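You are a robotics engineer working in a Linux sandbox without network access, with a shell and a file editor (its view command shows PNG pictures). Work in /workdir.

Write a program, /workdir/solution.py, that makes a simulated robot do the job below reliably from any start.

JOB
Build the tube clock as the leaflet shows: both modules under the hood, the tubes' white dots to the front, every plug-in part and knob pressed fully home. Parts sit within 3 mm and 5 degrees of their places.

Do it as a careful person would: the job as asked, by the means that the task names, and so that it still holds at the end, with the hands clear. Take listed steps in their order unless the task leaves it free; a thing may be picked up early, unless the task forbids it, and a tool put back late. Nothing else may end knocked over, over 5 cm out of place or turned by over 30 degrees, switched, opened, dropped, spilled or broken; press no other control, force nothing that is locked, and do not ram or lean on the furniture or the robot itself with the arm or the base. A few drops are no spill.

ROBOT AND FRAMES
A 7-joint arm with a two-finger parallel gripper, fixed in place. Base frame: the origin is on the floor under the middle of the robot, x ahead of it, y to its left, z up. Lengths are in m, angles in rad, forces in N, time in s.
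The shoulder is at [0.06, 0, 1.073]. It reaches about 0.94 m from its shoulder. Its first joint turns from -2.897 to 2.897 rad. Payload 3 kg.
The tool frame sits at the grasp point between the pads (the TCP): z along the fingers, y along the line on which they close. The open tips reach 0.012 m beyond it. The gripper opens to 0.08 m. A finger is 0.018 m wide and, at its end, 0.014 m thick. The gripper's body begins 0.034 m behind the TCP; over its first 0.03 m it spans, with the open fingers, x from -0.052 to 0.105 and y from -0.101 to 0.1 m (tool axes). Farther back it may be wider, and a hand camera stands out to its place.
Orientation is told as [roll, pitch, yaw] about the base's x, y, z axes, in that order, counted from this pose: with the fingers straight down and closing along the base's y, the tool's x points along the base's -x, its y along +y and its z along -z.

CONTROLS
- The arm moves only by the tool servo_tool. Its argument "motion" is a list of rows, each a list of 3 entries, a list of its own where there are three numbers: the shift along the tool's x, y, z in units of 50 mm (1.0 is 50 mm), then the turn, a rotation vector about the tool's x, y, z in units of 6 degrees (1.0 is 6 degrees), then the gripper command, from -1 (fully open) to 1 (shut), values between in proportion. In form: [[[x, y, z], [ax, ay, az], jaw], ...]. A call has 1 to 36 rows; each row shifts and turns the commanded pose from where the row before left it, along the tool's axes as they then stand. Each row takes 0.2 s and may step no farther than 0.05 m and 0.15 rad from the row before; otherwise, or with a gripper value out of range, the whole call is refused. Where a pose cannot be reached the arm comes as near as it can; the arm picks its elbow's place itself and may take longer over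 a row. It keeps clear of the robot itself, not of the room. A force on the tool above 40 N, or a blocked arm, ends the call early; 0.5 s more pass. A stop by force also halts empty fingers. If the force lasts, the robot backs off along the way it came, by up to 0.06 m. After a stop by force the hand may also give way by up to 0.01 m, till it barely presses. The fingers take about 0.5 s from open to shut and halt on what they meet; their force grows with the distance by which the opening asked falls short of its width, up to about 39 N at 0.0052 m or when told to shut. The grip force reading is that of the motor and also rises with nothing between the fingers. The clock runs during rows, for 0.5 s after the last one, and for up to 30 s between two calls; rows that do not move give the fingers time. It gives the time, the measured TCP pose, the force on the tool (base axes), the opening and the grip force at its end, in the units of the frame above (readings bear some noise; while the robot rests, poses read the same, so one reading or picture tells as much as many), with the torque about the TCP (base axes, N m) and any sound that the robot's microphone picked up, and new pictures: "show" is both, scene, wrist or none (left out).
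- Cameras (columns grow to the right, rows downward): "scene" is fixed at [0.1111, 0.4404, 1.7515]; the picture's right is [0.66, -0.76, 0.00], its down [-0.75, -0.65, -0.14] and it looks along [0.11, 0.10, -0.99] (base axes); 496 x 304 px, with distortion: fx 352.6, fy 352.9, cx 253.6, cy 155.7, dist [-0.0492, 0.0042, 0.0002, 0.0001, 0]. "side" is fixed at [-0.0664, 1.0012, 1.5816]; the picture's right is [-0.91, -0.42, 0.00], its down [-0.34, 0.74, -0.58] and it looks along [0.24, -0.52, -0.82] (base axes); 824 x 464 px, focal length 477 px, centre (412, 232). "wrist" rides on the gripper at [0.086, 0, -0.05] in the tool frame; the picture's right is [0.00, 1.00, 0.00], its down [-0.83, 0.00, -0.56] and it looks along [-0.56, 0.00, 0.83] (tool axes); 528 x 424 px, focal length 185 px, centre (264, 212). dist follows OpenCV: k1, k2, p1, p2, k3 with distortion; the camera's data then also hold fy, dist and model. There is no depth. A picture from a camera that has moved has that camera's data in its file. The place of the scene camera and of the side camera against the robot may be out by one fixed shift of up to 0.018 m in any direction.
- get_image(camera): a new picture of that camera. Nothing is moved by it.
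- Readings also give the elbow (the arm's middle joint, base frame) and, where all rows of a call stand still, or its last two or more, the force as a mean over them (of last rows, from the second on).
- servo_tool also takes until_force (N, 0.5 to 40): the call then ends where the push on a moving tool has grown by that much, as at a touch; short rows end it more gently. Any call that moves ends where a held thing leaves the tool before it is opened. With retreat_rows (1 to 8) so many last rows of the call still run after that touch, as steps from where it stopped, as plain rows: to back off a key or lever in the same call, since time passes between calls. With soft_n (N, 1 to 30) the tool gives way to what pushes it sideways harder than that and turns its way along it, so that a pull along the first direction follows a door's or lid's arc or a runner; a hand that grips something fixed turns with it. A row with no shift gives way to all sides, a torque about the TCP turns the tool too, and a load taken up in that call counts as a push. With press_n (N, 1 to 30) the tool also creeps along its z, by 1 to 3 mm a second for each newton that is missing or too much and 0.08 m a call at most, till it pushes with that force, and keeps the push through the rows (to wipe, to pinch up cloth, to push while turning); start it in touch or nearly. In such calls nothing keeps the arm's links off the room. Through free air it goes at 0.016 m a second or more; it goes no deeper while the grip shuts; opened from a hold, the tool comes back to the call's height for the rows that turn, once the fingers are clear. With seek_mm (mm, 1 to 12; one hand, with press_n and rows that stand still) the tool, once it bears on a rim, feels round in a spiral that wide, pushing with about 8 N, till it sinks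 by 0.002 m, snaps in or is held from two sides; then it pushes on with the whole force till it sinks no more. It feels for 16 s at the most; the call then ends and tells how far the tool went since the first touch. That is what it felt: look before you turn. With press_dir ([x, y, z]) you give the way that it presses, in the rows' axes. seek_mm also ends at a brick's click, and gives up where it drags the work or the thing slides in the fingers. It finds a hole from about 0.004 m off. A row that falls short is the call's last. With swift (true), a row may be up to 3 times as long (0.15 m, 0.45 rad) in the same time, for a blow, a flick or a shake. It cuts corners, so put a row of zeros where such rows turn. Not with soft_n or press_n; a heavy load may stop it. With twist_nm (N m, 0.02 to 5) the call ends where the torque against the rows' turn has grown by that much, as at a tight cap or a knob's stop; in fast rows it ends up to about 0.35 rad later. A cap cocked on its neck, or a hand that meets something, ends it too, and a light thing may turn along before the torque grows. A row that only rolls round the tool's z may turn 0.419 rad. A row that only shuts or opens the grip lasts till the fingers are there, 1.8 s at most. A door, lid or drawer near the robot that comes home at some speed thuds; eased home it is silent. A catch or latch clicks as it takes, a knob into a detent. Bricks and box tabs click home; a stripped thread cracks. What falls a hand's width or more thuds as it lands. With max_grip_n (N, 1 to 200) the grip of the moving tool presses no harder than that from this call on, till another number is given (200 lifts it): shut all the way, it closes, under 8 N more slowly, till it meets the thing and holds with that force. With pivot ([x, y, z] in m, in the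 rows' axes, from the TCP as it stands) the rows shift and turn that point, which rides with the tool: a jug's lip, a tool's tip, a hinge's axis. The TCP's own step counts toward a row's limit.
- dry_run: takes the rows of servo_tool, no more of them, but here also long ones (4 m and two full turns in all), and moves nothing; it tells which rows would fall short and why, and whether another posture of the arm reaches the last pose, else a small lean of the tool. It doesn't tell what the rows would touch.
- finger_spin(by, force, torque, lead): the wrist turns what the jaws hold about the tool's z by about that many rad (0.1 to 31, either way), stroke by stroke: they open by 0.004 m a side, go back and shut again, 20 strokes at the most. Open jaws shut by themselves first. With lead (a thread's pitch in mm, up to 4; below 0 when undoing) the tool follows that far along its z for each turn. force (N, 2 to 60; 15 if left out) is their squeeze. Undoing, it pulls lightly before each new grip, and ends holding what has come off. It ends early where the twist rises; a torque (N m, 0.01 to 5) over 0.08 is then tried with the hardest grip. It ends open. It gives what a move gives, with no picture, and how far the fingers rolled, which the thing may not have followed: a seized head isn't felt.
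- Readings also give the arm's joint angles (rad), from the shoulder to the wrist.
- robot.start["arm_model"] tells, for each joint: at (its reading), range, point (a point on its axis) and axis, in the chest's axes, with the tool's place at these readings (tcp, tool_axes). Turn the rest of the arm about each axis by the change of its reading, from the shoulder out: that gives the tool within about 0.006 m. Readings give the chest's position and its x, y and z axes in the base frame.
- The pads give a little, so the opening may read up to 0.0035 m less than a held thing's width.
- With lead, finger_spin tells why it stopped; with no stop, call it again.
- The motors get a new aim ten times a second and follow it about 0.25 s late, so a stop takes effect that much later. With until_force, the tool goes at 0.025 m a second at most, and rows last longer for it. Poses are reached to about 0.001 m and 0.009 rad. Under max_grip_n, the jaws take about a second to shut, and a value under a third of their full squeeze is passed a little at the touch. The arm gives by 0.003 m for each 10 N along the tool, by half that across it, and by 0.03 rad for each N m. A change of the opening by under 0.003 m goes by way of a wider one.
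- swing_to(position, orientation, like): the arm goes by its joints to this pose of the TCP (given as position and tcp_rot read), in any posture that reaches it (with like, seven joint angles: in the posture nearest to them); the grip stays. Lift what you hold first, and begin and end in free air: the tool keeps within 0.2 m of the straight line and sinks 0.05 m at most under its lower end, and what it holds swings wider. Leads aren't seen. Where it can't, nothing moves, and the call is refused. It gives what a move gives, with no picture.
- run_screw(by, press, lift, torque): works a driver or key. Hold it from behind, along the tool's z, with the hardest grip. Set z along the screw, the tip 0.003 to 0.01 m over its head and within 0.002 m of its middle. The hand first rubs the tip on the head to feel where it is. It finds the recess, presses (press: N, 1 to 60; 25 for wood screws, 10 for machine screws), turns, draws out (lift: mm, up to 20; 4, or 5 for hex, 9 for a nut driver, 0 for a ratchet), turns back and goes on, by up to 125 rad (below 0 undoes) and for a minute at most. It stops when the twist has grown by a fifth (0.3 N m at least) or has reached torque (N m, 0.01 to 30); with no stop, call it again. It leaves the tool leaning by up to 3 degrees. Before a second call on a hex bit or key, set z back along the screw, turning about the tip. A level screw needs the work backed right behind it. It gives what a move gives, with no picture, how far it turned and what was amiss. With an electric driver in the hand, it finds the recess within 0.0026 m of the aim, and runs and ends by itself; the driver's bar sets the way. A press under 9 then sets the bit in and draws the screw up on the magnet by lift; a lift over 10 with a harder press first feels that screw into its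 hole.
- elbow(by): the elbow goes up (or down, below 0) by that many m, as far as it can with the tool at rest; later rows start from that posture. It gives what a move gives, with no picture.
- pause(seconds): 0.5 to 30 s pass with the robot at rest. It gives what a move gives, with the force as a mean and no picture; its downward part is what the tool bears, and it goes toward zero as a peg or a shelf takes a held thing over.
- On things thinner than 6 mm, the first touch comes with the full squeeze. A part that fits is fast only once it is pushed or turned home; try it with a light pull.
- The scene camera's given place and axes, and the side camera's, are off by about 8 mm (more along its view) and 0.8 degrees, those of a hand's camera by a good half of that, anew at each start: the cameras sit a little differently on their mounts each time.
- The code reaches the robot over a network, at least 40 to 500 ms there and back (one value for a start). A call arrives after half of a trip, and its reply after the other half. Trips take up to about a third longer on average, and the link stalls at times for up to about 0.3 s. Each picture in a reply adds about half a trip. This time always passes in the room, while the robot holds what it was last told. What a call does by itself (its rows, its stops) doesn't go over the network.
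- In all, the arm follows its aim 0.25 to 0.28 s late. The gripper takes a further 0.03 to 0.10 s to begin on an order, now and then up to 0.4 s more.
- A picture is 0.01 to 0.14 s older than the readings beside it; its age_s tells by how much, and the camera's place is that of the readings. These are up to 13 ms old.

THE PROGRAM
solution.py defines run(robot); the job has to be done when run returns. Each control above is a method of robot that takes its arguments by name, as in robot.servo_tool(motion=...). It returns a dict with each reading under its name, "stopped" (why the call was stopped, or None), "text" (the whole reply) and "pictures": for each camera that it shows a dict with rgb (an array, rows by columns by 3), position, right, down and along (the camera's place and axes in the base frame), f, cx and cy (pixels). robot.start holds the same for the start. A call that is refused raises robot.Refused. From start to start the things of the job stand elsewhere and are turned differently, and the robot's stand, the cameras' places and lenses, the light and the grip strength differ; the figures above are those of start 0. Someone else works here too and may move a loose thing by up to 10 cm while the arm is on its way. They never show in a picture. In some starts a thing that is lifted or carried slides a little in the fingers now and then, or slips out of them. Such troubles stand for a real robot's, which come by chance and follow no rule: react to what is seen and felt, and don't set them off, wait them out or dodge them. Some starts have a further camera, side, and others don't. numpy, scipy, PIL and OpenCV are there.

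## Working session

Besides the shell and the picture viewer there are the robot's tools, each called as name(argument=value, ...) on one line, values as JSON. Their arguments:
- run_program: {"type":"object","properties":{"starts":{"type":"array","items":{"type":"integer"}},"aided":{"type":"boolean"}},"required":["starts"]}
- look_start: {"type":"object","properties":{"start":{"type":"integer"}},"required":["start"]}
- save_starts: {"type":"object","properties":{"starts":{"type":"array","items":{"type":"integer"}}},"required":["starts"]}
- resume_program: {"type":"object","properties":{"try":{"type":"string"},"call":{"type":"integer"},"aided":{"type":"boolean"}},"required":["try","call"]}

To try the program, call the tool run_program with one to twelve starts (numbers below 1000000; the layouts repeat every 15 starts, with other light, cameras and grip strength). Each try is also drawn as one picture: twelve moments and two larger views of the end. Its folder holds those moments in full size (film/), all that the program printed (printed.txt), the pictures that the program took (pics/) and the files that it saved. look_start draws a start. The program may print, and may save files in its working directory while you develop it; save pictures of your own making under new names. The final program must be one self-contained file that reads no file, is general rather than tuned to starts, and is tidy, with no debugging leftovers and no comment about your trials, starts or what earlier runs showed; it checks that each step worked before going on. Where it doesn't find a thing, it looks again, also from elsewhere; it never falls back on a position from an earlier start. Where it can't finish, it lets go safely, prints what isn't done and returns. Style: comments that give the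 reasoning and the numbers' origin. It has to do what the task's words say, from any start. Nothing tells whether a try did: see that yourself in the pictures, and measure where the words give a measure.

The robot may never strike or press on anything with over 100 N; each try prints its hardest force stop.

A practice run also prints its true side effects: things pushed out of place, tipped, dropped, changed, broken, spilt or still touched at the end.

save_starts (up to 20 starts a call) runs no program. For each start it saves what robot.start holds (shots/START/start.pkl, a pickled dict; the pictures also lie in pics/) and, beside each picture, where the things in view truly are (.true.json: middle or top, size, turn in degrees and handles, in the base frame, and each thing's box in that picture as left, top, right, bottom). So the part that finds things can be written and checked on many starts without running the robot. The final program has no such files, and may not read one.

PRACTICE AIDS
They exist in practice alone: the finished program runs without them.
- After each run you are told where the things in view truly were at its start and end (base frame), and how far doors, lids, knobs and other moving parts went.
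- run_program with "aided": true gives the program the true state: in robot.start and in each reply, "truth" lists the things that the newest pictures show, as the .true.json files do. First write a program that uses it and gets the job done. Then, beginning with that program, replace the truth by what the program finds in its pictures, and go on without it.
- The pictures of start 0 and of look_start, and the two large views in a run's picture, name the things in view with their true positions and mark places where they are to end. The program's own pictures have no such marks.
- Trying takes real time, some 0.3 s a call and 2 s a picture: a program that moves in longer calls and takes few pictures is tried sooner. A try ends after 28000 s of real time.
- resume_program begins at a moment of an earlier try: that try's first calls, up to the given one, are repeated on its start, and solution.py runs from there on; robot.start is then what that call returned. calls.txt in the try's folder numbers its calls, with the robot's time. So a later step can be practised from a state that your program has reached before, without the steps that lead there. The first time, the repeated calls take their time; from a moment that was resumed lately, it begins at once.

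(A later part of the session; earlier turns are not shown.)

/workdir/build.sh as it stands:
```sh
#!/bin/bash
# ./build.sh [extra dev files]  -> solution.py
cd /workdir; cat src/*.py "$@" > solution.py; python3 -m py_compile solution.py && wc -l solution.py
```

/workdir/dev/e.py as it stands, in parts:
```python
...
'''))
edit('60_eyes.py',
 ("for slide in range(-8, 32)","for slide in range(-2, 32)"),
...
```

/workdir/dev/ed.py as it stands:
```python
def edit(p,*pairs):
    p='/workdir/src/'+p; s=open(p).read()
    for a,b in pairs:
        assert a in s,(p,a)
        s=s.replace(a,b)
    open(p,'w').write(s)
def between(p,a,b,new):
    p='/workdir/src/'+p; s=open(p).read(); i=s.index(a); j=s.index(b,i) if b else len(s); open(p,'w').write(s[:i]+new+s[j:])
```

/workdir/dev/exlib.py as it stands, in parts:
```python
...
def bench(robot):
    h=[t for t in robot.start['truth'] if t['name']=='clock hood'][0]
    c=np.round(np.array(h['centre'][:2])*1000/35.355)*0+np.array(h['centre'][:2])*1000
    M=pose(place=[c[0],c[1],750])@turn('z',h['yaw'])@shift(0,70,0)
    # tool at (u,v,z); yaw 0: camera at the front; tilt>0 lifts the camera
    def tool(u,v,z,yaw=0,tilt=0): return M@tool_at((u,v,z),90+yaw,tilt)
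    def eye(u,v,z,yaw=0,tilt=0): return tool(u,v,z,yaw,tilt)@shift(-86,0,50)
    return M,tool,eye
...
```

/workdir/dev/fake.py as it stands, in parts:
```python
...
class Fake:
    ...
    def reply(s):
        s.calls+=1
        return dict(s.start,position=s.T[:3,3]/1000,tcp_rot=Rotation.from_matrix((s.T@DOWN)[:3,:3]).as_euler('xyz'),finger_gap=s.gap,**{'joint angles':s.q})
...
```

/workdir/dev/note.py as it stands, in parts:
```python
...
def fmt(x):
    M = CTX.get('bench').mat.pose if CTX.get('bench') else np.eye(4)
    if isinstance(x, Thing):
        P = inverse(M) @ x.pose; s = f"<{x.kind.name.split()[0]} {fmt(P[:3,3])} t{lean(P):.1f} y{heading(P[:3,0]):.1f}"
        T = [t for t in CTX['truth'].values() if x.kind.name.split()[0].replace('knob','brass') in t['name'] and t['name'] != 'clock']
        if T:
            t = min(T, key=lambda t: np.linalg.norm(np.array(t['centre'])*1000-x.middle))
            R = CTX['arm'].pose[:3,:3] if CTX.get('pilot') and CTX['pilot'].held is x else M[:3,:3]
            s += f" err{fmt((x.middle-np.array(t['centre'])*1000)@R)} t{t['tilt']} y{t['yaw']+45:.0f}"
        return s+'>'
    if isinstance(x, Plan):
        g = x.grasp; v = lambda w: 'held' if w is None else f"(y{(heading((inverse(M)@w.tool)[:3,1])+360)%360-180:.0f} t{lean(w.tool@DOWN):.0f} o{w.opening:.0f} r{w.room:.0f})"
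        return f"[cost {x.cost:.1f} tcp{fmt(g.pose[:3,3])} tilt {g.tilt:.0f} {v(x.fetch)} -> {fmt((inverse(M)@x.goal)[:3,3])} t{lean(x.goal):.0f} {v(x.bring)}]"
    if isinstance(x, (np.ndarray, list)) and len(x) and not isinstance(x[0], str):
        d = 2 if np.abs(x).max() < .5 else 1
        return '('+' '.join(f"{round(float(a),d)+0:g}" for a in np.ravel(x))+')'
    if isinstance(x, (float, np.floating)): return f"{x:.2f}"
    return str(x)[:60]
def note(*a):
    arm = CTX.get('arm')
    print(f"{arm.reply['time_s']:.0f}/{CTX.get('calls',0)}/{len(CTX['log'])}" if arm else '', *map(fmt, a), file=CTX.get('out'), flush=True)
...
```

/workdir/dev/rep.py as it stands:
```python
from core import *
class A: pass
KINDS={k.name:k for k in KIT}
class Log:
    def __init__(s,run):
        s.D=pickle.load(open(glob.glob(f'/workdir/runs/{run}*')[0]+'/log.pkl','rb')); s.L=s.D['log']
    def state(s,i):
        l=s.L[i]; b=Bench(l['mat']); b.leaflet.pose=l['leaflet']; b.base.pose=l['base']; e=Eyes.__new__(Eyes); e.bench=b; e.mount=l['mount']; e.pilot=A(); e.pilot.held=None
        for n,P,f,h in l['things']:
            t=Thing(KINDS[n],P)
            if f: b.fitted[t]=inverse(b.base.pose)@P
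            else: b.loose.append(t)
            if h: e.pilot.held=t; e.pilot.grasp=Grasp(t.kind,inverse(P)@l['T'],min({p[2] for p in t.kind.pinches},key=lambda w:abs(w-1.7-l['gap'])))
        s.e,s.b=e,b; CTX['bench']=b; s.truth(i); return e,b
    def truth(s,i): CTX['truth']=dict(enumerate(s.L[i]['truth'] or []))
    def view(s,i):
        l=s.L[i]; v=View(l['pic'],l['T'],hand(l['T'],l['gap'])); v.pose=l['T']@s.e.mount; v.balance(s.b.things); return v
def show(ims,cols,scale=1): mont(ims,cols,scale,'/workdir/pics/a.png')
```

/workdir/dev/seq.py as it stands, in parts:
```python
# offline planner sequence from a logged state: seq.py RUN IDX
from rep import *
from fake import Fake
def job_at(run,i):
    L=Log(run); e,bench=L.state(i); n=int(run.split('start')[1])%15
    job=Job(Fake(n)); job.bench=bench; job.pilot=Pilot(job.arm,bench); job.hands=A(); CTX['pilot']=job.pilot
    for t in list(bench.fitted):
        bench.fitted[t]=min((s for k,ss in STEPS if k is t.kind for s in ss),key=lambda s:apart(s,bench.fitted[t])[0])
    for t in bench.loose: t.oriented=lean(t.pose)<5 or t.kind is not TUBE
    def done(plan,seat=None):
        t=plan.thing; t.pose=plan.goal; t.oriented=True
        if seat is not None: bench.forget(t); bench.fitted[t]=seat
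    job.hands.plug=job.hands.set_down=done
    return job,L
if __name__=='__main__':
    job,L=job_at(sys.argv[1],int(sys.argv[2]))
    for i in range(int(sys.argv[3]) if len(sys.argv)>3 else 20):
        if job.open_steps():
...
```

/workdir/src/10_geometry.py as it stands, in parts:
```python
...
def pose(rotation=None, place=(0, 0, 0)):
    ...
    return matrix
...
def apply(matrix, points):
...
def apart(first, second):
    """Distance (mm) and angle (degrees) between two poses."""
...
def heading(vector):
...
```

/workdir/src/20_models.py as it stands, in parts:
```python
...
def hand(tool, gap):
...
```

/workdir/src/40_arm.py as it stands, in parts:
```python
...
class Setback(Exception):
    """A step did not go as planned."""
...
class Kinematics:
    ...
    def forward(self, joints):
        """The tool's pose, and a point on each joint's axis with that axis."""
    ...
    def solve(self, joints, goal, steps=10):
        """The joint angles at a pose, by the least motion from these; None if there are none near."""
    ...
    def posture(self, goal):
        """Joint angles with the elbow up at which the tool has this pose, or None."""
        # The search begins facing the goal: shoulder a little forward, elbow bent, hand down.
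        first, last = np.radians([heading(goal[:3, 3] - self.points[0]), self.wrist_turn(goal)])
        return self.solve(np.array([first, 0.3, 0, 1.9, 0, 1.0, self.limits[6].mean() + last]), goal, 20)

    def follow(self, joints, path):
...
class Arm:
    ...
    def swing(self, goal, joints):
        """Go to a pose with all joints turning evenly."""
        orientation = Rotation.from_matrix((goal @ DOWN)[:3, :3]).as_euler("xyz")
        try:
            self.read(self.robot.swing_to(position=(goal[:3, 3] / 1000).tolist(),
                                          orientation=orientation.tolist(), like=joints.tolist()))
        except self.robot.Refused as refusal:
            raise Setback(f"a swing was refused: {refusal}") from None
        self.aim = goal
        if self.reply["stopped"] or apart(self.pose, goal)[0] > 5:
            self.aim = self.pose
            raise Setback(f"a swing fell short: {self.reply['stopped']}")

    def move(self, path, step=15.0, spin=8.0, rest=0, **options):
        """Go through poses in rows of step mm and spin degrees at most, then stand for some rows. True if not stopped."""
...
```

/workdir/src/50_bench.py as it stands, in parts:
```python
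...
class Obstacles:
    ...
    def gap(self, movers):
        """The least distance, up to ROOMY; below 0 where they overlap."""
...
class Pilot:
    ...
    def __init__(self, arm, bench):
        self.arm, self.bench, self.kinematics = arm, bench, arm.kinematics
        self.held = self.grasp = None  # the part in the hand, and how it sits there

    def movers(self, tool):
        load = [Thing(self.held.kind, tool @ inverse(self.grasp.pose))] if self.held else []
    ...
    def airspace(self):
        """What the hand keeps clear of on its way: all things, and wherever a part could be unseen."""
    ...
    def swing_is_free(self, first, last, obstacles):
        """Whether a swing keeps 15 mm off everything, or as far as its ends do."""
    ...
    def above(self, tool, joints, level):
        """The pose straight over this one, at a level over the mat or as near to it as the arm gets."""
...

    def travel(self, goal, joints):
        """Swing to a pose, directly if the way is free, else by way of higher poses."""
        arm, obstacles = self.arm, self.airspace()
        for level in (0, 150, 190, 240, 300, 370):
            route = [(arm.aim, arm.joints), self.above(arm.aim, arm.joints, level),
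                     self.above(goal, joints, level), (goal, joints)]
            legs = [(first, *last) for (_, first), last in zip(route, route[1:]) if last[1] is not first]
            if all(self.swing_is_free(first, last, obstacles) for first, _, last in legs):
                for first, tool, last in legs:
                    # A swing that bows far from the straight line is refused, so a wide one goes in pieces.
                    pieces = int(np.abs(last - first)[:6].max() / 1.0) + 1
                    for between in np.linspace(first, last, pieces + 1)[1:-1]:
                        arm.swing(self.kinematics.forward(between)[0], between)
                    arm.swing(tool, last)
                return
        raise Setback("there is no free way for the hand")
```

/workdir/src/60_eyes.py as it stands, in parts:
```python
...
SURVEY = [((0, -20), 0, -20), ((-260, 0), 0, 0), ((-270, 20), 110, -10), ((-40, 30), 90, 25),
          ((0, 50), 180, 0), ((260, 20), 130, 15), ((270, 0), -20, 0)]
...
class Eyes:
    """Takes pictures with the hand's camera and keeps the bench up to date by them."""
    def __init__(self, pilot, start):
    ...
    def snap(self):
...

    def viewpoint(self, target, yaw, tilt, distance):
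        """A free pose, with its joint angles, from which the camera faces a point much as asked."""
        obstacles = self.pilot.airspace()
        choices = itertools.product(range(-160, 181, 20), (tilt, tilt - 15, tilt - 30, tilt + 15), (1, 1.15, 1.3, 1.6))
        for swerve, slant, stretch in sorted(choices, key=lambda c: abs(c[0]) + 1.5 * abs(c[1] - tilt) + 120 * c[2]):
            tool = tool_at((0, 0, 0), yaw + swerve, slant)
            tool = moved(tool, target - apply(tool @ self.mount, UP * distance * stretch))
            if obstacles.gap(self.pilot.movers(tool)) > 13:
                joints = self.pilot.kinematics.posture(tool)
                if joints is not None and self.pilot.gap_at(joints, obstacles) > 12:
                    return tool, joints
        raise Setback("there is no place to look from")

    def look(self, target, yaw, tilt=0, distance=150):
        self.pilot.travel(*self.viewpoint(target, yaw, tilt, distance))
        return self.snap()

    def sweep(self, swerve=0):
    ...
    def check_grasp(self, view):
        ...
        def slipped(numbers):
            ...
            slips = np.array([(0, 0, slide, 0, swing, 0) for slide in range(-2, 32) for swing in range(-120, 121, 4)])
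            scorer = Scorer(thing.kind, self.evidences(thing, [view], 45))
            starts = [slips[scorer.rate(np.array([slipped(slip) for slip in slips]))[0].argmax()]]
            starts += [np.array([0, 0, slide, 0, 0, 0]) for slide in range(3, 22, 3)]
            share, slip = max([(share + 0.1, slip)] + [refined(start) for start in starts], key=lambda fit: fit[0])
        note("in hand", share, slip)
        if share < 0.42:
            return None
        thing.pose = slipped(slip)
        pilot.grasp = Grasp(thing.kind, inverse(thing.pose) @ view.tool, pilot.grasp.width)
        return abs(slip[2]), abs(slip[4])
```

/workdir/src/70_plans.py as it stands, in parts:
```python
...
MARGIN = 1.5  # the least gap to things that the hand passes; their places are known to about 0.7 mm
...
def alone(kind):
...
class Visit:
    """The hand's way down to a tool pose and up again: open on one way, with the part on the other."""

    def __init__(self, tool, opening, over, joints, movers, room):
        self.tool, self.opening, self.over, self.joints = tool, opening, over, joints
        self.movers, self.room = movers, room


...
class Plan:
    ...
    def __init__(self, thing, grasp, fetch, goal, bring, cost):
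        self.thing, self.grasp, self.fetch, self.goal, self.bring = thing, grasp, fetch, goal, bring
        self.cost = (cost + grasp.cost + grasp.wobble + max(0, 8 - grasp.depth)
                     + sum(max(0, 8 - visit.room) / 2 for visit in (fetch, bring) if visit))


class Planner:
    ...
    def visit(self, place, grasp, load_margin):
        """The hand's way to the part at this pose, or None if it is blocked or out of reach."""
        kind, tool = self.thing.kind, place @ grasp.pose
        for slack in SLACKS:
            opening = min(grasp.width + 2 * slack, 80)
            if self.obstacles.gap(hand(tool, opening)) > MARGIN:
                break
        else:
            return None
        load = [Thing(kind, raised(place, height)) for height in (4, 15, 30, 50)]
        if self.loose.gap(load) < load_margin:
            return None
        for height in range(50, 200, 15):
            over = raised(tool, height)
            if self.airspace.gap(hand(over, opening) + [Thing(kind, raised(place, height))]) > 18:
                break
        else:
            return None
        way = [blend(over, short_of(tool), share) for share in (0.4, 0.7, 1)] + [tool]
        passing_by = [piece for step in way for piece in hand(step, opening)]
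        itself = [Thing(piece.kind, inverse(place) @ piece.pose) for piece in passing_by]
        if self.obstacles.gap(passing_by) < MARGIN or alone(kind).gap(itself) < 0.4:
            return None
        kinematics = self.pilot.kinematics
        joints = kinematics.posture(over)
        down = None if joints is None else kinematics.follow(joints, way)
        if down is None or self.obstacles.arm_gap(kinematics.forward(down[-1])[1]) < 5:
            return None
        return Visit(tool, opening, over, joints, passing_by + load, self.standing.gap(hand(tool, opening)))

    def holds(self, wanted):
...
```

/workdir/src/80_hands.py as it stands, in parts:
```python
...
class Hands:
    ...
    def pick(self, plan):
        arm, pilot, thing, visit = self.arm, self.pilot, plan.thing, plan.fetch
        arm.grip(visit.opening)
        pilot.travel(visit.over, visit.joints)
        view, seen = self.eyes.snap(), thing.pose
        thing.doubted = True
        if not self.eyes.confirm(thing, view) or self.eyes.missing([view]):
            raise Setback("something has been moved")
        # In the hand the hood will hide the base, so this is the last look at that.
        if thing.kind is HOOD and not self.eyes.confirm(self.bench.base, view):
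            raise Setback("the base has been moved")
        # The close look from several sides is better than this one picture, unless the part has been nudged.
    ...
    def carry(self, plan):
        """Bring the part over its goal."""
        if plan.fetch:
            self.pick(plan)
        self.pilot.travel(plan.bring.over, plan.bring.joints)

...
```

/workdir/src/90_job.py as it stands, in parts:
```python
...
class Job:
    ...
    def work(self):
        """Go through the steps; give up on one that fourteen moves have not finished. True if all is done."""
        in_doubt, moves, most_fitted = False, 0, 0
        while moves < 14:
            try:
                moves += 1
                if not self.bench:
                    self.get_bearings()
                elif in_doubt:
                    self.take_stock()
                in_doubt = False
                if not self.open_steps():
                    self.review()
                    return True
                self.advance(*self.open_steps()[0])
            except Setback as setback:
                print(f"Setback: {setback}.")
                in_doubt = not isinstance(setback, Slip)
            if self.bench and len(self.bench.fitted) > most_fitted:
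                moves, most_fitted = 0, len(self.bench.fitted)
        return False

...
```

```bash
cd /workdir/dev && cat > /tmp/e1.py <<'EOF'
from ed import *
edit('40_arm.py',
('''        return self.solve(np.array([first, 0.3, 0, 1.9, 0, 1.0, self.limits[6].mean() + last]), goal, 20)
''','''        joints = self.solve(np.array([first, 0.3, 0, 1.9, 0, 1.0, self.limits[6].mean() + last]), goal, 20)
        # With another joint at its end the search rolls the elbow out sideways, where it comes near the table.
        return joints if joints is not None and abs(joints[2]) < 0.7 else None
'''),
('''        """Go to a pose with all joints turning evenly."""
''','''        """Go to a pose with all joints turning evenly. False if the robot finds no way and stays put."""
'''),
('''        except self.robot.Refused as refusal:
            raise Setback(f"a swing was refused: {refusal}") from None
''','''        except self.robot.Refused:
            note("  swing refused", goal[:3, 3], self.joints, joints)
            return False
'''),
('''            raise Setback(f"a swing fell short: {self.reply['stopped']}")
''','''            raise Setback(f"a swing fell short: {self.reply['stopped']}")
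        return True
'''))
between('50_bench.py','    def travel(self',None,'''    def swing(self, first, tool, last):
        """A swing that bows far from the straight line is refused, so a wide one goes in pieces."""
        pieces = int(np.abs(last - first)[:6].max() / 1.0) + 1
        stops = [(self.kinematics.forward(joints)[0], joints) for joints in np.linspace(first, last, pieces + 1)[1:-1]]
        return all(self.arm.swing(*stop) for stop in stops + [(tool, last)])

    def reach(self, goal, joints):
        """Swing to a pose, directly if the way is free, else by way of higher poses. False if there is no way."""
        arm, obstacles = self.arm, self.airspace()
        for level in (0, 150, 190, 240, 300, 370):
            route = [(arm.aim, arm.joints), self.above(arm.aim, arm.joints, level),
                     self.above(goal, joints, level), (goal, joints)]
            legs = [(first, *last) for (_, first), last in zip(route, route[1:]) if last[1] is not first]
            if (all(self.swing_is_free(first, last, obstacles) for first, _, last in legs)
                    and all(self.swing(*leg) for leg in legs)):
                return True
        return False

    def travel(self, visit):
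        """Go to where a visit begins."""
        self.tried.append(visit.tool)
        if not self.reach(visit.over, visit.joints):
            raise Setback("there is no free way for the hand")
''')
edit('50_bench.py',
('''        self.held = self.grasp = None  # the part in the hand, and how it sits there
''','''        self.held = self.grasp = None  # the part in the hand, and how it sits there
        self.tried = []  # the tool poses that the hand has been sent to since a part was last fitted
'''))
edit('60_eyes.py',
('''    def viewpoint(self, target, yaw, tilt, distance):
        """A free pose, with its joint angles, from which the camera faces a point much as asked."""
''','''    def viewpoints(self, target, yaw, tilt, distance):
        """Free poses, with their joint angles, from which the camera faces a point; those most as asked first."""
'''),
('''                    return tool, joints
        raise Setback("there is no place to look from")
''','''                    yield tool, joints
'''),
('''        self.pilot.travel(*self.viewpoint(target, yaw, tilt, distance))
        return self.snap()
''','''        viewpoints = itertools.islice(self.viewpoints(target, yaw, tilt, distance), 0, 30, 5)
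        if not any(self.pilot.reach(*viewpoint) for viewpoint in viewpoints):
            raise Setback("there is no place to look from")
        return self.snap()
'''))
edit('80_hands.py',
('pilot.travel(visit.over, visit.joints)','pilot.travel(visit)'),
('self.pilot.travel(plan.bring.over, plan.bring.joints)','self.pilot.travel(plan.bring)'))
edit('70_plans.py',
('''        if self.obstacles.gap(passing_by) < MARGIN or alone(kind).gap(itself) < 0.4:
''','''        # However a part has come to sit in the hand, the fingers can leave it.
        if self.obstacles.gap(passing_by) < MARGIN or (not self.pilot.held and alone(kind).gap(itself) < 0.4):
'''),
('''        return Visit(tool, opening, over, joints, passing_by + load, self.standing.gap(hand(tool, opening)))
''','''        # Room about the fingers is worth a little; not to repeat what has failed is worth more.
        failures = sum(np.all(np.less(apart(tool, other), (15, 20))) for other in self.pilot.tried)
        cost = max(0, 8 - self.standing.gap(hand(tool, opening))) / 2 + 2 * failures
        return Visit(tool, opening, over, joints, passing_by + load, cost)
'''),
('''    def __init__(self, tool, opening, over, joints, movers, room):
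''','''    def __init__(self, tool, opening, over, joints, movers, cost):
'''),
('self.movers, self.room = movers, room','self.movers, self.cost = movers, cost'),
('''                     + sum(max(0, 8 - visit.room) / 2 for visit in (fetch, bring) if visit))
''','''                     + sum(visit.cost for visit in (fetch, bring) if visit))
'''))
edit('90_job.py',
('''                moves, most_fitted = 0, len(self.bench.fitted)
''','''                moves, most_fitted, self.pilot.tried = 0, len(self.bench.fitted), []
'''))
EOF
python3 /tmp/e1.py 2>&1 | tail -3 || true; PYTHONPATH=. python3 /tmp/e1.py 2>&1 | tail -3; sed -i 's/r{w.room:.0f}/c{w.cost:.1f}/' note.py; cd .. && ./build.sh dev/note.py; cat dev/core.py | head -30; cat dev/fake.py
```

```text
  File "/tmp/e1.py", line 1, in <module>
    from ed import *
ModuleNotFoundError: No module named 'ed'
2095 solution.py
import pickle,sys,glob,time,json
sys.path.insert(0,'/workdir/dev')
from mont import mont
for _f in sorted(glob.glob('/workdir/src/*.py'))+['/workdir/dev/note.py']: exec(compile(open(_f).read(),_f,'exec'))
np.set_printoptions(precision=2,suppress=True,linewidth=160)
def overlay(view,things,subjects,centre,r,s,reach=2,gain=1.0):
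    c=np.round(view.project(np.array(centre,float))).astype(int) if len(centre)==3 else np.array(centre)
    rx,ry=(r,r) if np.isscalar(r) else r
    A=np.array([[s,0,-(c[0]-rx)*s],[0,s,-(c[1]-ry)*s]],float)
    im=cv2.warpAffine(np.clip(view.rgb/view.gain*gain,0,255).astype(np.uint8),A,(int(2*rx*s),int(2*ry*s)),flags=cv2.INTER_CUBIC)
    for t in subjects:
        e=Edges(view,t,things,reach)
        if not len(e.points): continue
        m=e.misfit()
        for p,w,d in zip(e.pixels,e.weight,m):
            q=A@np.r_[p,1]; cv2.circle(im,(int(q[0]*16),int(q[1]*16)),int(16*max(.6,s/5)),(0,255,0) if w>0 and abs(d)<.7 else (255,0,0),-1,cv2.LINE_AA,4)
    return im[::-1,::-1].copy()
def ortho(view,M,us,vs,z,s,plane='uv'):
    U,V=np.meshgrid(np.arange(us[0],us[1],1/s),np.arange(vs[1],vs[0],-1/s))
    P=np.dstack([U,V,0*U+z]) if plane=='uv' else np.dstack([U,0*U+z,V]) if plane=='uz' else np.dstack([0*U+z,U,V])
    px=view.project(apply(M,P)).astype('f4')
    im=np.clip(cv2.remap(view.rgb,px[...,0],px[...,1],cv2.INTER_CUBIC)/view.gain,0,255).astype(np.uint8)
    for u in range(int(np.ceil(us[0]/10))*10,int(us[1]),10):
        x=int(round((u-us[0])*s)); cv2.line(im,(x,0),(x,5),(255,255,0)); cv2.putText(im,str(u),(x-8,16),0,.33,(255,255,0))
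    for v in range(int(np.ceil(vs[0]/10))*10,int(vs[1]),10):
        y=int(round((vs[1]-v)*s)); cv2.line(im,(0,y),(5,y),(255,255,0)); cv2.putText(im,str(v),(7,y+3),0,.33,(255,255,0))
    return im
# offline stand-in for the robot: kinematics only
from core import *
class Fake:
    class Refused(Exception): pass
    def __init__(s,n):
        s.start=pickle.load(open(f'/workdir/shots/{n}/start.pkl','rb')); s.K=Kinematics(s.start); s.q=np.array(s.start['joint angles']); s.T=tool_pose(s.start); s.gap=.08; s.calls=0; s.t=0
        s.start['truth']=list({(t['name'],tuple(t['centre'])):t for f in glob.glob(f'/workdir/shots/{n}/pics/*.true.json') for t in json.load(open(f))['things']}.values())
    def reply(s):
        s.calls+=1
        return dict(s.start,position=s.T[:3,3]/1000,tcp_rot=Rotation.from_matrix((s.T@DOWN)[:3,:3]).as_euler('xyz'),finger_gap=s.gap,**{'joint angles':s.q})
    def swing_to(s,position,orientation,like):
        s.T=tool_pose(dict(position=position,tcp_rot=orientation)); s.t+=.9+np.abs(s.q-like).max()/.75; s.q=np.array(like)
        if s.verbose: print('swing',s.T[:3,3].round(),s.q)
        return s.reply()
    verbose=False
    def servo_tool(s,motion,**k):
        for a,b,j in motion:
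            s.T=s.T@twist(np.r_[np.array(a)*50,np.array(b)*6]); s.q=s.K.solve(s.q,s.T); s.gap=(1-j)*.04; s.t+=.2
        return s.reply()
```

```bash
cd /workdir/dev && cat > t16.py <<'EOF'
# all survey/inspect viewpoints offline for logged states
from seq import *
for run in sys.argv[1:]:
    L=Log(run); i=min(len(L.L)-1,45)
    job,L=job_at(run,i); b=job.bench; arm=job.arm; f=arm.robot
    e=Eyes(job.pilot,f.start); e.mount=L.L[i]['mount']; e.snap=lambda: None
    qs=[]; t0=time.time()
    def look(*a):
        try: e.look(*a); qs.append(np.r_[arm.joints,heading(arm.pose[:3,1])-90-a[1]])
        except Setback as s: print('FAIL',a,s)
    mat=b.mat.pose
    for sw in (0,25,-25):
        for point,yaw,tilt in SURVEY: look(apply(mat,(*point,0)),heading(mat[:3,1])+yaw+sw,tilt,310)
    for p in [(u,v,10) for u in (-300,-225,-100,100,225,300) for v in (-120,-85,70)]:
        for side in (0,100,-130): look(apply(mat,p),heading(mat[:3,1])+side,-10)
    qs=np.array(qs); qs[:,7]=(qs[:,7]+180)%360-180
    print(run,len(qs),'min',qs.min(0),'\n   max',qs.max(0),'swerved',(abs(qs[:,7])>30).sum(),'%.0f s'%(time.time()-t0))
EOF
OMP_NUM_THREADS=1 python3 t16.py 021_start52 021_start59 021_start56 2>&1 | tail -20
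```

```text
021_start52 75 min [ -0.13  -0.39  -0.67   1.5   -0.61   0.15  -3.55 -40.  ] 
   max [  1.86   0.75   0.68   2.94   0.85   1.24   1.98 100.  ] swerved 3 15 s
021_start59 75 min [  0.21  -0.46  -0.59   1.01  -0.67   0.18  -3.55 -40.  ] 
   max [  1.96   1.03   0.53   2.94   0.51   1.32   1.98 100.  ] swerved 3 16 s
021_start56 75 min [  0.38  -0.03  -0.55   0.81  -0.68   0.09  -3.55 -40.  ] 
   max [  1.78   1.12   0.54   2.73   0.48   1.61   1.98 140.  ] swerved 3 25 s
```

```bash
cd /workdir/dev && for k in blue purple knob colon; do OMP_NUM_THREADS=1 python3 t6.py $k 2>&1 | cut -c1-130 | tail -14; done
```

```text
0184 37 tilt -15 (0.2 -0.5 0.1 -1.8) -> (0.2 -0.4 -0.1 -1) 0.75 (0 0.1 0.2 -0.4 0.7 -0.1) n 229 
0184 41 tilt -0 (0.1 0 0.5 -0.7) -> (-0.3 0.2 -0.5 1.8) 0.81 (0 0.3 1 -0.3 -3.1 0.3) n 141 
0188 38 tilt -15 (0.2 0.1 0 -0.7) -> (0.3 0.4 0 -0.7) 0.79 (0 0.3 0.1 0 0.6 -0.1) n 201 
0188 42 tilt -0 (0.3 0 -0.9 0.1) -> (0 0.1 -0.3 2.9) 0.76 (0 0.1 -0.6 0.2 -2.9 -0.2) n 120 
01933 39 tilt +0 (-0.6 -0.6 2.5 -4.9) -> (-1 -0.1 0.9 -2.8) 0.71 (0 0.4 1.8 -1 -2.1 0.9) n 128 
01935 38 tilt +0 (-0.7 0.8 0.7 0.2) -> (-1 0.7 0.6 2.5) 0.89 (0 0 0.1 0.5 -2.5 -0.4) n 157 
01939 39 tilt -0 (0.3 -0.3 -0.2 -1.8) -> (0.6 -0.2 -0.5 2) 0.76 (0 0.1 0.6 0.1 3.9 0) n 230 
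01939 43 tilt -0 (0.2 -0.7 -0.1 -3.9) -> (0 -0.4 -0.5 -2.3) 0.73 (0 0.2 0.4 -0.9 -1.4 0.8) n 143 
01942 38 tilt +0 (-0.2 0.3 -0.8 -0.9) -> (-0.4 0.1 -0.6 1) 0.73 (0 -0.1 -0.2 0.2 -2.1 0) n 147 
01943 38 tilt +0 (-0.4 -0.2 -0.5 -0.6) -> (-0.6 -0.1 -0.5 1.3) 0.82 (0 0.1 0 0 -1.9 -0.1) n 130 
02147 39 tilt +0 (-0.16 0.19 0.17 0.18) -> (-0.4 0 -0.1 2.3) 0.84 (0 -0.1 0.3 0.4 -2.1 -0.3) n 145 
02151 39 tilt -0 (-0.31 -0.35 0.3 0.29) -> (-0.6 -0.6 0.3 2.2) 0.78 (0 -0.2 0 0.1 -2 0) n 140 
02155 38 tilt +0 (0.3 0.5 -0.8 0.2) -> (0.1 0.4 -1 2) 0.85 (0 -0.1 0.2 0.2 -1.8 0) n 144 
02156 39 tilt -0 (-0.1 0.2 0.1 -0.7) -> (-0.4 0.1 -0.1 1.2) 0.86 (0 -0.1 0.2 -0.1 -2.1 0.2) n 142 
0180 41 tilt +0 (0.1 0.2 -0.4 -0.9) -> (0.1 0.5 0 -0.6) 0.65 (0 0.2 -0.4 0.1 0.5 -0.1) n 187 
0184 44 tilt +30 (-0.6 -0.4 -0.1 -1.8) -> (-0.3 -0.1 0.6 0.3) 0.71 (0 0.3 -0.8 0 2.3 0) n 125 
0188 45 tilt -30 (0.3 0.1 0.3 -0.5) -> (0.18 0.33 0.41 0.48) 0.74 (0 0.3 -0.3 0.1 -1.4 0) n 133 
0188 60 tilt -0 (-0.2 -0.19 -0.06 0.26) -> (-0.4 0 0 1.8) 0.69 (0 0.2 0 0 -2 0.1) n 145 
01933 42 tilt -0 (0 -0.4 1.2 0.3) -> (-0.1 -0.2 1.2 0.5) 0.68 (-0.02 0.19 -0.06 0.14 -0.34 -0.15) n 183 
01935 41 tilt +0 (-0.3 -0.1 -0.6 -2.7) -> (-0.6 -0.1 -0.3 0.1) 0.54 (0 -0.1 -0.1 -0.4 -2.9 0.3) n 183 
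01939 63 tilt +45 (0.7 0.1 0.4 -0.7) -> (0.6 0.3 1.7 1.7) 0.66 (-0.1 0.2 -1 -0.1 2.5 0) n 169 
01939 68 tilt -15 (0.7 0.2 -0.1 0.1) -> (0.4 0.1 0.8 2) 0.72 (0 -0.1 -1 -0.3 -2 0.2) n 232 
01942 41 tilt -0 (-0.08 -0.25 -0.15 0.26) -> (0.1 -0.2 -0.1 1.8) 0.50 (0 0.1 -0.2 0.1 1.6 0.1) n 163 
01943 41 tilt +0 (-0.2 0 -0.1 -1) -> (-0.34 0.05 0.38 0.2) 0.57 (0 0.1 -0.5 -0.3 -1.2 0.3) n 185 
02147 42 tilt -0 (-0.3 0.4 -0.7 0.5) -> (-0.5 0.4 -0.5 1.2) 0.69 (0 0 -0.2 0.1 -1.4 0) n 205 
02151 42 tilt -0 (0.1 -0.3 -0.5 -1) -> (0.1 -0.3 -0.4 -0.8) 0.63 (-0.02 0 -0.12 0.04 0.15 -0.04) n 202 
02155 41 tilt -0 (0.3 0.1 -0.8 0.2) -> (0 0.2 -1.1 1.8) 0.66 (0 0.2 0.3 0.2 -2 0.1) n 213 
02156 42 tilt -0 (-0.1 0 -0.9 -0.8) -> (-0.1 0.2 -0.4 -0.8) 0.69 (0 0.2 -0.5 0.2 0.1 0.2) n 195 
01935 69 tilt -0 (-1 -0.5 -0.9 0.2) -> (-1 -0.4 -0.1 0.7) 0.89 (0 0.1 -0.8 0 0.8 0) n 70 
01935 72 tilt +0 (-0.13 0.08 -0.29 0.24) -> (-0.1 0.2 -0.2 1.4) 0.83 (0 0.1 -0.1 0 1.5 0) n 75 
01939 97 tilt +0 (0.03 -0.38 -0.02 0.24) -> (0 -0.3 0.4 0.8) 0.87 (0 0.1 -0.4 0.1 0.9 0) n 69 
01939 100 tilt +0 (0.37 0.42 0 0.16) -> (0.4 0.5 0.2 1.2) 0.88 (0 0.1 -0.2 0 1.4 0) n 67 
01942 70 tilt -0 (-0.7 0.3 -0.3 -0.7) -> (-0.7 0.4 -0.1 -0.2) 0.75 (0 0.1 -0.2 -0.1 0.6 0) n 68 
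01942 73 tilt -0 (-0.07 -0.01 -0.02 0.13) -> (-0.1 0.2 0 1.2) 0.76 (0 0.2 0 -0.1 1.3 0) n 63 
01943 74 tilt -0 (0.22 -0.22 0.16 0.24) -> (0.2 -0.1 0.3 0.6) 0.83 (-0.01 0.08 -0.19 -0.01 0.42 0) n 63 
01943 77 tilt +0 (-0.1 -0.3 -0.5 0.2) -> (-0.2 0 -0.6 4.6) 0.82 (0 0.2 0.1 0 -4.5 0) n 60 
02147 64 tilt -0 (0.7 -0.1 -0.1 0.3) -> (0.6 -0.1 0.7 1.3) 0.81 (0 0 -0.8 0 1.1 0) n 71 
02147 67 tilt +0 (0.5 -0.2 -0.6 0.2) -> (0.5 -0.2 0 1) 0.89 (0 0 -0.7 0.1 0.8 0) n 66 
02151 72 tilt +0 (-0.11 -0.41 -0.05 0.11) -> (-0.1 -0.5 0.4 0.8) 0.84 (0 0 -0.4 0.1 0.8 0) n 70 
02151 75 tilt -0 (0.38 -0.12 -0.46 -0.44) -> (0.36 -0.16 0.34 0.17) 0.94 (0 0 -0.8 0.1 0.6 0) n 69 
02155 69 tilt +0 (0.41 -0.14 -0.3 0.35) -> (0.4 -0.1 -0.3 0.9) 0.85 (0 0.1 0 0 0.9 0) n 71 
02155 72 tilt +0 (0.4 -0.2 -0.8 0.2) -> (0.4 -0.1 -0.3 1.4) 0.84 (0 0.1 -0.5 0 1.4 0) n 70 
0174 142 tilt +75 (0.2 -0.1 -0.5 -0.9) -> (0.15 0.21 -0.22 0.04) 0.57 (0 0.3 -0.1 0 -0.9 -0.1) n 55 
0174 147 tilt +75 (1 -0.5 1.3 -0.7) -> (0.5 -0.1 -0.1 0.8) 0.73 (0 0.3 1.3 -0.1 -1.5 0) n 49 
0180 48 tilt +15 (-0.39 0.13 0.03 0.3) -> (-0.38 0.3 0.11 0.05) 0.76 (0 0.19 -0.08 0.27 0.17 0.01) n 88 
0184 58 tilt -0 (0.2 0.3 0.7 0.3) -> (0.1 0.6 0.8 0.6) 0.78 (0 0.3 -0.2 0 -0.6 0) n 120 
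0188 67 tilt -0 (0.43 0.08 0.11 0.11) -> (0.43 0.41 -0.02 0.18) 0.74 (0 0.32 0.13 -0.26 -0.1 -0.01) n 84 
01933 49 tilt +0 (-0.1 -0.2 0.8 -0.6) -> (-0.1 -0.1 0.9 -0.1) 0.69 (0 0.05 -0.07 0.21 -0.37 0) n 89 
01935 48 tilt -0 (-0.5 -0.4 0.8 0.4) -> (-0.5 -0.3 0.7 0.6) 0.66 (0.01 0.13 0.15 0.11 -0.31 -0.01) n 107 
01939 75 tilt +0 (-0.2 0.7 0 0.2) -> (-0.1 0.8 0 0.4) 0.66 (0.01 0.05 0.01 -0.19 0.45 -0.01) n 112 
01942 48 tilt -0 (-0.6 -0.1 -0.1 0.3) -> (-0.6 0 -0.4 0.3) 0.68 (0 0.1 0.3 0 -0.6 0) n 109 
01943 48 tilt -0 (-0.2 -0.1 -1.6 0.1) -> (-0.3 -0.1 -0.4 0.7) 0.78 (0 0.1 -1.3 -0.1 -0.7 0) n 97 
02147 49 tilt +0 (0.6 -0.1 -0.1 0.2) -> (0.6 -0.1 0 0.2) 0.70 (0.01 -0.03 -0.14 0.01 0.29 0) n 106 
02151 49 tilt -0 (0.3 -0.2 -0.05 0) -> (0.3 -0.3 0 0.5) 0.68 (0 -0.07 -0.08 0.25 -0.48 0) n 110 
02155 48 tilt +0 (0.01 -0.32 -0.27 0.38) -> (0 -0.2 -0.8 0.6) 0.75 (0 0.2 0.5 0 -0.3 0) n 108 
02156 49 tilt -0 (0.4 0.5 0.3 0.1) -> (0.4 0.6 0.5 0.3) 0.74 (0.01 0.02 -0.24 -0.11 -0.18 0) n 102 
```

```bash
cd /workdir/dev && cat > /tmp/e1.py <<'EOF'
from ed import *
edit('60_eyes.py',
('''        thing.pose = slipped(slip)
        pilot.grasp''','''        # A slip of under 2 mm and 5 degrees is as likely the picture's error as real, so half of it is taken.
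        thing.pose = slipped(slip / 2 if abs(slip[2]) < 2 and abs(slip[4]) < 5 else slip)
        pilot.grasp'''))
EOF
PYTHONPATH=. python3 /tmp/e1.py; (OMP_NUM_THREADS=1 timeout 500 python3 t14.py all 2>&1 | cut -c1-150 | tail -22) ; cd .. && ./build.sh dev/note.py
```

```text
('purple', -30) 0174 52 0:NONE(0.5 0.1 -20.1 -1.3)
('colon', 75) 0174 142 0:ok 3:(0.1 0.1 2.3 -6.7) 7:ok 13:ok
('number', -15) 0180 52 0:ok 3:(1 0 2.1 1.6) 7:ok 13:ok
('number', 60) 0184 47 0:ok 3:ok 7:ok 13:(0.4 0 10.7 -0.7)
('knob', 0) 0184 102 0:ok 3:ok 7:(-1.1 -0.2 -1.2 5.2) 13:ok
('number', -105) 0188 87 0:(2.1 0.2 0.5 1.3) 3:(2.1 0.2 2 1.3) 7:ok 13:ok
('purple', 45) 01939 63 0:ok 3:(0.7 0.2 2.7 0.4) 7:ok 13:ok
('number', 75) 01942 60 0:ok 3:ok 7:(0.3 0.4 2 -0.1) 13:ok
('number', 30) 02156 57 0:ok 3:ok 7:(-0.3 0.2 7.5 -0.2) 13:(-0.4 0.3 7.9 1.1)
bad 11 of 234 median err [0.35 0.28 0.39 0.48] 203 s
2096 solution.py
```

```bash
cd /workdir/dev && cat t7.py | head -30; for r in 021_start56:45; do OMP_NUM_THREADS=1 python3 seq.py ${r%:*} ${r#*:} 2>&1 | cut -c1-170 | tail -24; done
```

```text
# inspect on all logged seeds
from rep import *
import re,core
for run in sys.argv[1:]:
    L=Log(run); seed=None
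    for line in open(glob.glob(f'/workdir/runs/{run}*')[0]+'/notes.txt'):
        m=re.match(r'\d+/\d+/(\d+) seed (.*) \((.*)\)',line)
        if m:
            i=int(m[1]); k=KINDS[m[2]]
            if k not in (TUBE,LAMP) and run=='014': continue
            e,b=L.state(i); W=[L.view(j) for j in range(i,i+3)]; W4=[L.view(i+3)]; it=iter(W+W4*3); e.look=lambda *a:next(it); L.truth(i+1)
            out=[]; core.note=lambda *a: out.append(' '.join(map(fmt,a)) if a[0] not in('found',) else fmt(a[1])) if a[0]!='  detail' else None
            t0=time.time(); e.inspect(apply(b.mat.pose,np.array(m[3].split(),float)),[k]+[LAMP]*(k is TUBE and b.lacking(LAMP)))
            print(i,m[2][:5],m[3],'|',' '.join(out).replace('quality','q').replace('  fine',''),'%.0fs'%(time.time()-t0))
0/0/0 plug <hood (0.3 59.7 101.6) t0.5 y0.0 err(0.1 130 101.4) t0 y0> [cost 1.1 tcp(0 0 24) tilt 0 (y90 t0 o74 c0.0) -> (0.2 60.8 22) t0 (y90 t0 o74 c0.0)]
   1.5 s
0/0/0 plug <colon (-289 -74.8 0.1) t0.0 y-38.2 err(0 0.7 -0.1) t0 y-84> [cost 2.2 tcp(0 0 33) tilt 0 (y-158 t0 o29 c0.0) -> (0.2 60.8 46) t0 (y60 t0 o29 c0.0)]
   3.0 s
0/0/0 plug <number (-300 69.8 2.1) t0.0 y-0.4 err(0.41 -0.42 -0.14) t0 y0> [cost 7.0 tcp(0 -2 44.5) tilt 30 (y-0 t30 o36 c0.0) -> (-71.8 60.8 46) t0 (y0 t30 o36 c0.0)]
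   43.2 s
0/0/0 plug <number (-229.8 69.8 2.3) t0.0 y-0.1 err(-0.1 -0.5 0) t0 y0> [cost 4.2 tcp(0 0 41) tilt 15 (y-15 t15 o36 c0.0) -> (72.2 60.8 46) t0 (y-15 t15 o36 c0.0)]
   13.5 s
0/0/0 plug <number (300 70.2 2.2) t0.0 y0.6 err(0.08 0.33 -0.09) t0 y0> [cost 3.3 tcp(0 0 43) tilt 0 (y76 t0 o36 c0.1) -> (-33.8 60.8 46) t0 (y75 t0 o36 c1.0)]
   1.9 s
0/0/0 plug <number (229.9 70.1 2.1) t0.0 y-0.3 err(-0.07 -0.44 -0.2) t0 y0> [cost 3.2 tcp(0 0 43) tilt 0 (y60 t0 o36 c0.0) -> (34.2 60.8 46) t0 (y60 t0 o36 c1.0)]
   2.0 s
0/0/0 plug <knob (-299.9 -20 -0.1) t0.0 y115.5 err(-0.2 -0.3 -0.6) t0 y0> [cost 4.8 tcp(0 0 16) tilt 0 (y26 t0 o36 c0.0) -> (-143.8 60.8 56) t0 (y45 t0 o36 c1.0)]
   2.6 s
0/0/0 plug <knob (270.3 -19.8 0.2) t0.0 y95.3 err(0.01 -0.43 -0.32) t0 y0> [cost 5.6 tcp(0 0 14) tilt 0 (y35 t0 o36 c0.0) -> (144.2 60.9 56) t0 (y60 t0 o36 c2.8)]
   0.8 s
```

run_program(starts=[52,59,56,65,72,73], aided=true)

```text
start 52: the program ran to its end; ended at 812 s after 397 calls; force stops 0; side effects: none; picture: runs/022_start52/film.png
truly, at the start (base frame, m): clock hood middle [0.233, 0.332, 0.766], turned -45.0 degrees; blue power module middle [0.382, 0.163, 0.762], turned -45.0 degrees; purple timer module middle [0.064, 0.481, 0.762], turned -45.0 degrees; number tube middle [0.12, 0.643, 0.786], turned -45.0 degrees; number tube middle [0.17, 0.594, 0.786], turned -45.0 degrees; number tube middle [0.495, 0.269, 0.786], turned -45.0 degrees; number tube middle [0.544, 0.219, 0.786], turned -45.0 degrees; colon lamp middle [0.31, 0.558, 0.779], turned 6.0 degrees; brass knob middle [0.043, 0.586, 0.758], turned -14.0 degrees; brass knob middle [0.46, 0.177, 0.758], turned -45.0 degrees; clock board middle [0.283, 0.382, 0.75], turned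 -45.0 degrees; clock base middle [0.325, 0.424, 0.783], turned -45.0 degrees
truly, at the end (base frame, m): clock hood middle [0.325, 0.424, 0.788], turned -45.0 degrees; blue power module middle [0.247, 0.504, 0.786], turned -45.0 degrees; purple timer module middle [0.404, 0.345, 0.786], turned -47.0 degrees; number tube middle [0.275, 0.476, 0.831], turned -45.0 degrees; number tube middle [0.376, 0.373, 0.83], turned -44.0 degrees; number tube middle [0.349, 0.4, 0.83], turned -44.0 degrees; number tube middle [0.301, 0.449, 0.83], turned -45.0 degrees; colon lamp middle [0.325, 0.424, 0.825], turned -45.0 degrees; brass knob middle [0.224, 0.527, 0.814], turned -56.0 degrees; brass knob middle [0.427, 0.322, 0.814], turned -35.0 degrees; clock base middle [0.325, 0.424, 0.783], turned -45.0 degrees; clock board middle [0.283, 0.382, 0.75], turned -45.0 degrees; clock leaflet middle [0.571, 0.577, 0.873], turned -44.0 degrees
Setback: the hood is not in the hand.
The clock is built.

start 59: the program ran to its end; ended at 833 s after 405 calls; force stops 0; side effects: none; picture: runs/022_start59/film.png
truly, at the start (base frame, m): clock hood middle [0.163, 0.403, 0.766], turned -45.0 degrees; blue power module middle [0.311, 0.233, 0.762], turned -45.0 degrees; purple timer module middle [-0.007, 0.551, 0.762], turned -45.0 degrees; number tube middle [0.05, 0.714, 0.786], turned -45.0 degrees; number tube middle [0.099, 0.665, 0.786], turned -45.0 degrees; number tube middle [0.424, 0.339, 0.786], turned -45.0 degrees; number tube middle [0.447, 0.236, 0.761], turned -32.0 degrees; colon lamp middle [0.112, 0.736, 0.779], turned 4.0 degrees; brass knob middle [-0.014, 0.651, 0.758], turned -45.0 degrees; brass knob middle [0.389, 0.247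, 0.758], turned -45.0 degrees; clock base middle [0.255, 0.495, 0.783], turned -45.0 degrees; clock board middle [0.212, 0.453, 0.75], turned -45.0 degrees
truly, at the end (base frame, m): clock hood middle [0.255, 0.495, 0.788], turned -45.0 degrees; blue power module middle [0.175, 0.575, 0.786], turned -45.0 degrees; purple timer module middle [0.334, 0.416, 0.786], turned -45.0 degrees; number tube middle [0.204, 0.546, 0.831], turned -45.0 degrees; number tube middle [0.305, 0.444, 0.83], turned -45.0 degrees; number tube middle [0.231, 0.519, 0.83], turned -45.0 degrees; number tube middle [0.279, 0.471, 0.83], turned -46.0 degrees; colon lamp middle [0.255, 0.495, 0.825], turned -47.0 degrees; brass knob middle [0.153, 0.597, 0.814], turned -20.0 degrees; brass knob middle [0.356, 0.393, 0.814], turned -144.0 degrees; clock base middle [0.255, 0.495, 0.783], turned -45.0 degrees; clock board middle [0.212, 0.453, 0.75], turned -45.0 degrees; clock leaflet middle [0.474, 0.658, 0.873], turned -53.0 degrees
The clock is built.

start 56: the program ran to its end; ended at 878 s after 391 calls; force stops 0; side effects: none; picture: runs/022_start56/film.png
truly, at the start (base frame, m): clock hood middle [0.233, 0.544, 0.766], turned -45.0 degrees; blue power module middle [0.382, 0.375, 0.762], turned -45.0 degrees; purple timer module middle [0.064, 0.693, 0.762], turned -45.0 degrees; number tube middle [0.12, 0.856, 0.786], turned -45.0 degrees; number tube middle [0.17, 0.806, 0.786], turned -45.0 degrees; number tube middle [0.495, 0.481, 0.786], turned -45.0 degrees; number tube middle [0.544, 0.431, 0.786], turned -45.0 degrees; colon lamp middle [0.025, 0.745, 0.779], turned -129.0 degrees; brass knob middle [0.057, 0.792, 0.758], turned -45.0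 degrees; brass knob middle [0.46, 0.389, 0.758], turned -45.0 degrees
truly, at the end (base frame, m): clock hood middle [0.326, 0.636, 0.788], turned -45.0 degrees; blue power module middle [0.246, 0.716, 0.786], turned -45.0 degrees; purple timer module middle [0.404, 0.558, 0.786], turned -45.0 degrees; number tube middle [0.274, 0.687, 0.831], turned -44.0 degrees; number tube middle [0.376, 0.586, 0.83], turned -45.0 degrees; number tube middle [0.349, 0.613, 0.83], turned -44.0 degrees; number tube middle [0.301, 0.661, 0.83], turned -45.0 degrees; colon lamp middle [0.325, 0.637, 0.825], turned 135.0 degrees; brass knob middle [0.223, 0.738, 0.814], turned -55.0 degrees; brass knob middle [0.427, 0.535, 0.814], turned -5.0 degrees; clock base middle [0.325, 0.637, 0.783], turned -45.0 degrees; clock board middle [0.283, 0.594, 0.75], turned -45.0 degrees; clock leaflet middle [0.538, 0.836, 0.873], turned -38.0 degrees
The clock is built.

start 65: the program ran to its end; ended at 1105 s after 468 calls; force stops 0; side effects: none; picture: runs/022_start65/film.png
truly, at the start (base frame, m): clock hood middle [0.269, 0.509, 0.766], turned -45.0 degrees; blue power module middle [0.417, 0.339, 0.762], turned -45.0 degrees; purple timer module middle [0.099, 0.658, 0.762], turned -45.0 degrees; number tube middle [0.156, 0.82, 0.786], turned -45.0 degrees; number tube middle [0.205, 0.771, 0.786], turned -45.0 degrees; number tube middle [0.53, 0.445, 0.786], turned -45.0 degrees; number tube middle [0.614, 0.439, 0.761], turned -35.0 degrees; colon lamp middle [0.03, 0.646, 0.779], turned -127.0 degrees; brass knob middle [0.092, 0.757, 0.758], turned -45.0 degrees; brass knob middle [0.479, 0.358, 0.758], turned -2.0 degrees
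truly, at the end (base frame, m): clock hood middle [0.361, 0.601, 0.788], turned -45.0 degrees; blue power module middle [0.281, 0.68, 0.786], turned -45.0 degrees; purple timer module middle [0.44, 0.521, 0.786], turned -45.0 degrees; number tube middle [0.31, 0.652, 0.831], turned -45.0 degrees; number tube middle [0.411, 0.55, 0.83], turned -45.0 degrees; number tube middle [0.336, 0.626, 0.831], turned -44.0 degrees; number tube middle [0.384, 0.577, 0.831], turned -46.0 degrees; colon lamp middle [0.361, 0.601, 0.825], turned -45.0 degrees; brass knob middle [0.259, 0.703, 0.814], turned -48.0 degrees; brass knob middle [0.462, 0.499, 0.814], turned -88.0 degrees; clock base middle [0.361, 0.601, 0.783], turned -45.0 degrees; clock board middle [0.318, 0.559, 0.75], turned -45.0 degrees; clock leaflet middle [0.544, 0.773, 0.873], turned -40.0 degrees
Setback: the hand met something: stopped in row 9: the force on the tool changed by as much as was asked; the commanded pose now lies on the row's line, as far along as the tool got.
Setback: the knob has slid by 11 mm and swung by 1 degrees.
Setback: a swing fell short: the held thing left the tool; the commanded pose is now the measured one.
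The clock is built.

start 72: the program ran to its end; ended at 857 s after 419 calls; force stops 0; side effects: none; picture: runs/022_start72/film.png
truly, at the start (base frame, m): clock hood middle [0.269, 0.368, 0.766], turned -45.0 degrees; blue power module middle [0.417, 0.198, 0.762], turned -45.0 degrees; purple timer module middle [0.103, 0.541, 0.76], turned -167.0 degrees; number tube middle [0.156, 0.679, 0.786], turned -45.0 degrees; number tube middle [0.205, 0.629, 0.786], turned -45.0 degrees; number tube middle [0.531, 0.304, 0.786], turned -45.0 degrees; number tube middle [0.558, 0.304, 0.761], turned 26.0 degrees; colon lamp middle [0.192, 0.365, 0.779], turned -89.0 degrees; brass knob middle [0.092, 0.615, 0.758], turned -45.0 degrees; brass knob middle [0.495, 0.212, 0.758], turned -45.0 degrees; clock base middle [0.361, 0.46, 0.783], turned -45.0 degrees; clock board middle [0.318, 0.417, 0.75], turned -45.0 degrees; clock leaflet middle [0.55, 0.667, 0.873], turned -61.0 degrees
truly, at the end (base frame, m): clock hood middle [0.361, 0.46, 0.788], turned -45.0 degrees; blue power module middle [0.281, 0.539, 0.786], turned -45.0 degrees; purple timer module middle [0.44, 0.381, 0.786], turned -45.0 degrees; number tube middle [0.309, 0.511, 0.831], turned -45.0 degrees; number tube middle [0.411, 0.409, 0.83], turned -45.0 degrees; number tube middle [0.336, 0.484, 0.83], turned -45.0 degrees; number tube middle [0.384, 0.436, 0.831], turned -44.0 degrees; colon lamp middle [0.361, 0.46, 0.825], turned 135.0 degrees; brass knob middle [0.259, 0.561, 0.814], turned -17.0 degrees; brass knob middle [0.462, 0.358, 0.814], turned -19.0 degrees; clock base middle [0.361, 0.46, 0.783], turned -45.0 degrees; clock board middle [0.318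, 0.417, 0.75], turned -45.0 degrees; clock leaflet middle [0.55, 0.667, 0.873], turned -61.0 degrees
Setback: the hood is not in the hand.
Setback: the colon lamp has slid by 5 mm and swung by 1 degrees.
The clock is built.

start 73: the program ran to its end; ended at 991 s after 393 calls; force stops 0; side effects: none; picture: runs/022_start73/film.png
truly, at the start (base frame, m): clock hood middle [0.339, 0.438, 0.766], turned -45.0 degrees; blue power module middle [0.494, 0.256, 0.763], turned 43.0 degrees; purple timer module middle [0.17, 0.587, 0.762], turned -45.0 degrees; number tube middle [0.284, 0.736, 0.761], turned -103.0 degrees; number tube middle [0.276, 0.7, 0.786], turned -45.0 degrees; number tube middle [0.601, 0.375, 0.786], turned -45.0 degrees; number tube middle [0.651, 0.325, 0.786], turned -45.0 degrees; colon lamp middle [0.259, 0.602, 0.779], turned 38.0 degrees; brass knob middle [0.163, 0.686, 0.758], turned -45.0 degrees; brass knob middle [0.566, 0.283, 0.758], turned -45.0 degrees
truly, at the end (base frame, m): clock hood middle [0.431, 0.53, 0.788], turned -45.0 degrees; blue power module middle [0.352, 0.61, 0.786], turned -45.0 degrees; purple timer module middle [0.51, 0.451, 0.786], turned -45.0 degrees; number tube middle [0.455, 0.506, 0.831], turned -45.0 degrees; number tube middle [0.38, 0.581, 0.83], turned -45.0 degrees; number tube middle [0.407, 0.554, 0.83], turned -44.0 degrees; number tube middle [0.482, 0.479, 0.83], turned -45.0 degrees; colon lamp middle [0.431, 0.53, 0.825], turned 135.0 degrees; brass knob middle [0.33, 0.632, 0.814], turned -20.0 degrees; brass knob middle [0.533, 0.428, 0.814], turned -21.0 degrees; clock base middle [0.431, 0.53, 0.783], turned -45.0 degrees; clock board middle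 [0.389, 0.488, 0.75], turned -45.0 degrees; clock leaflet middle [0.659, 0.664, 0.873], turned -51.0 degrees
Setback: the number tube has slid by 9 mm and swung by 0 degrees.
Setback: the number tube has slid by 8 mm and swung by 0 degrees.
The clock is built.
```

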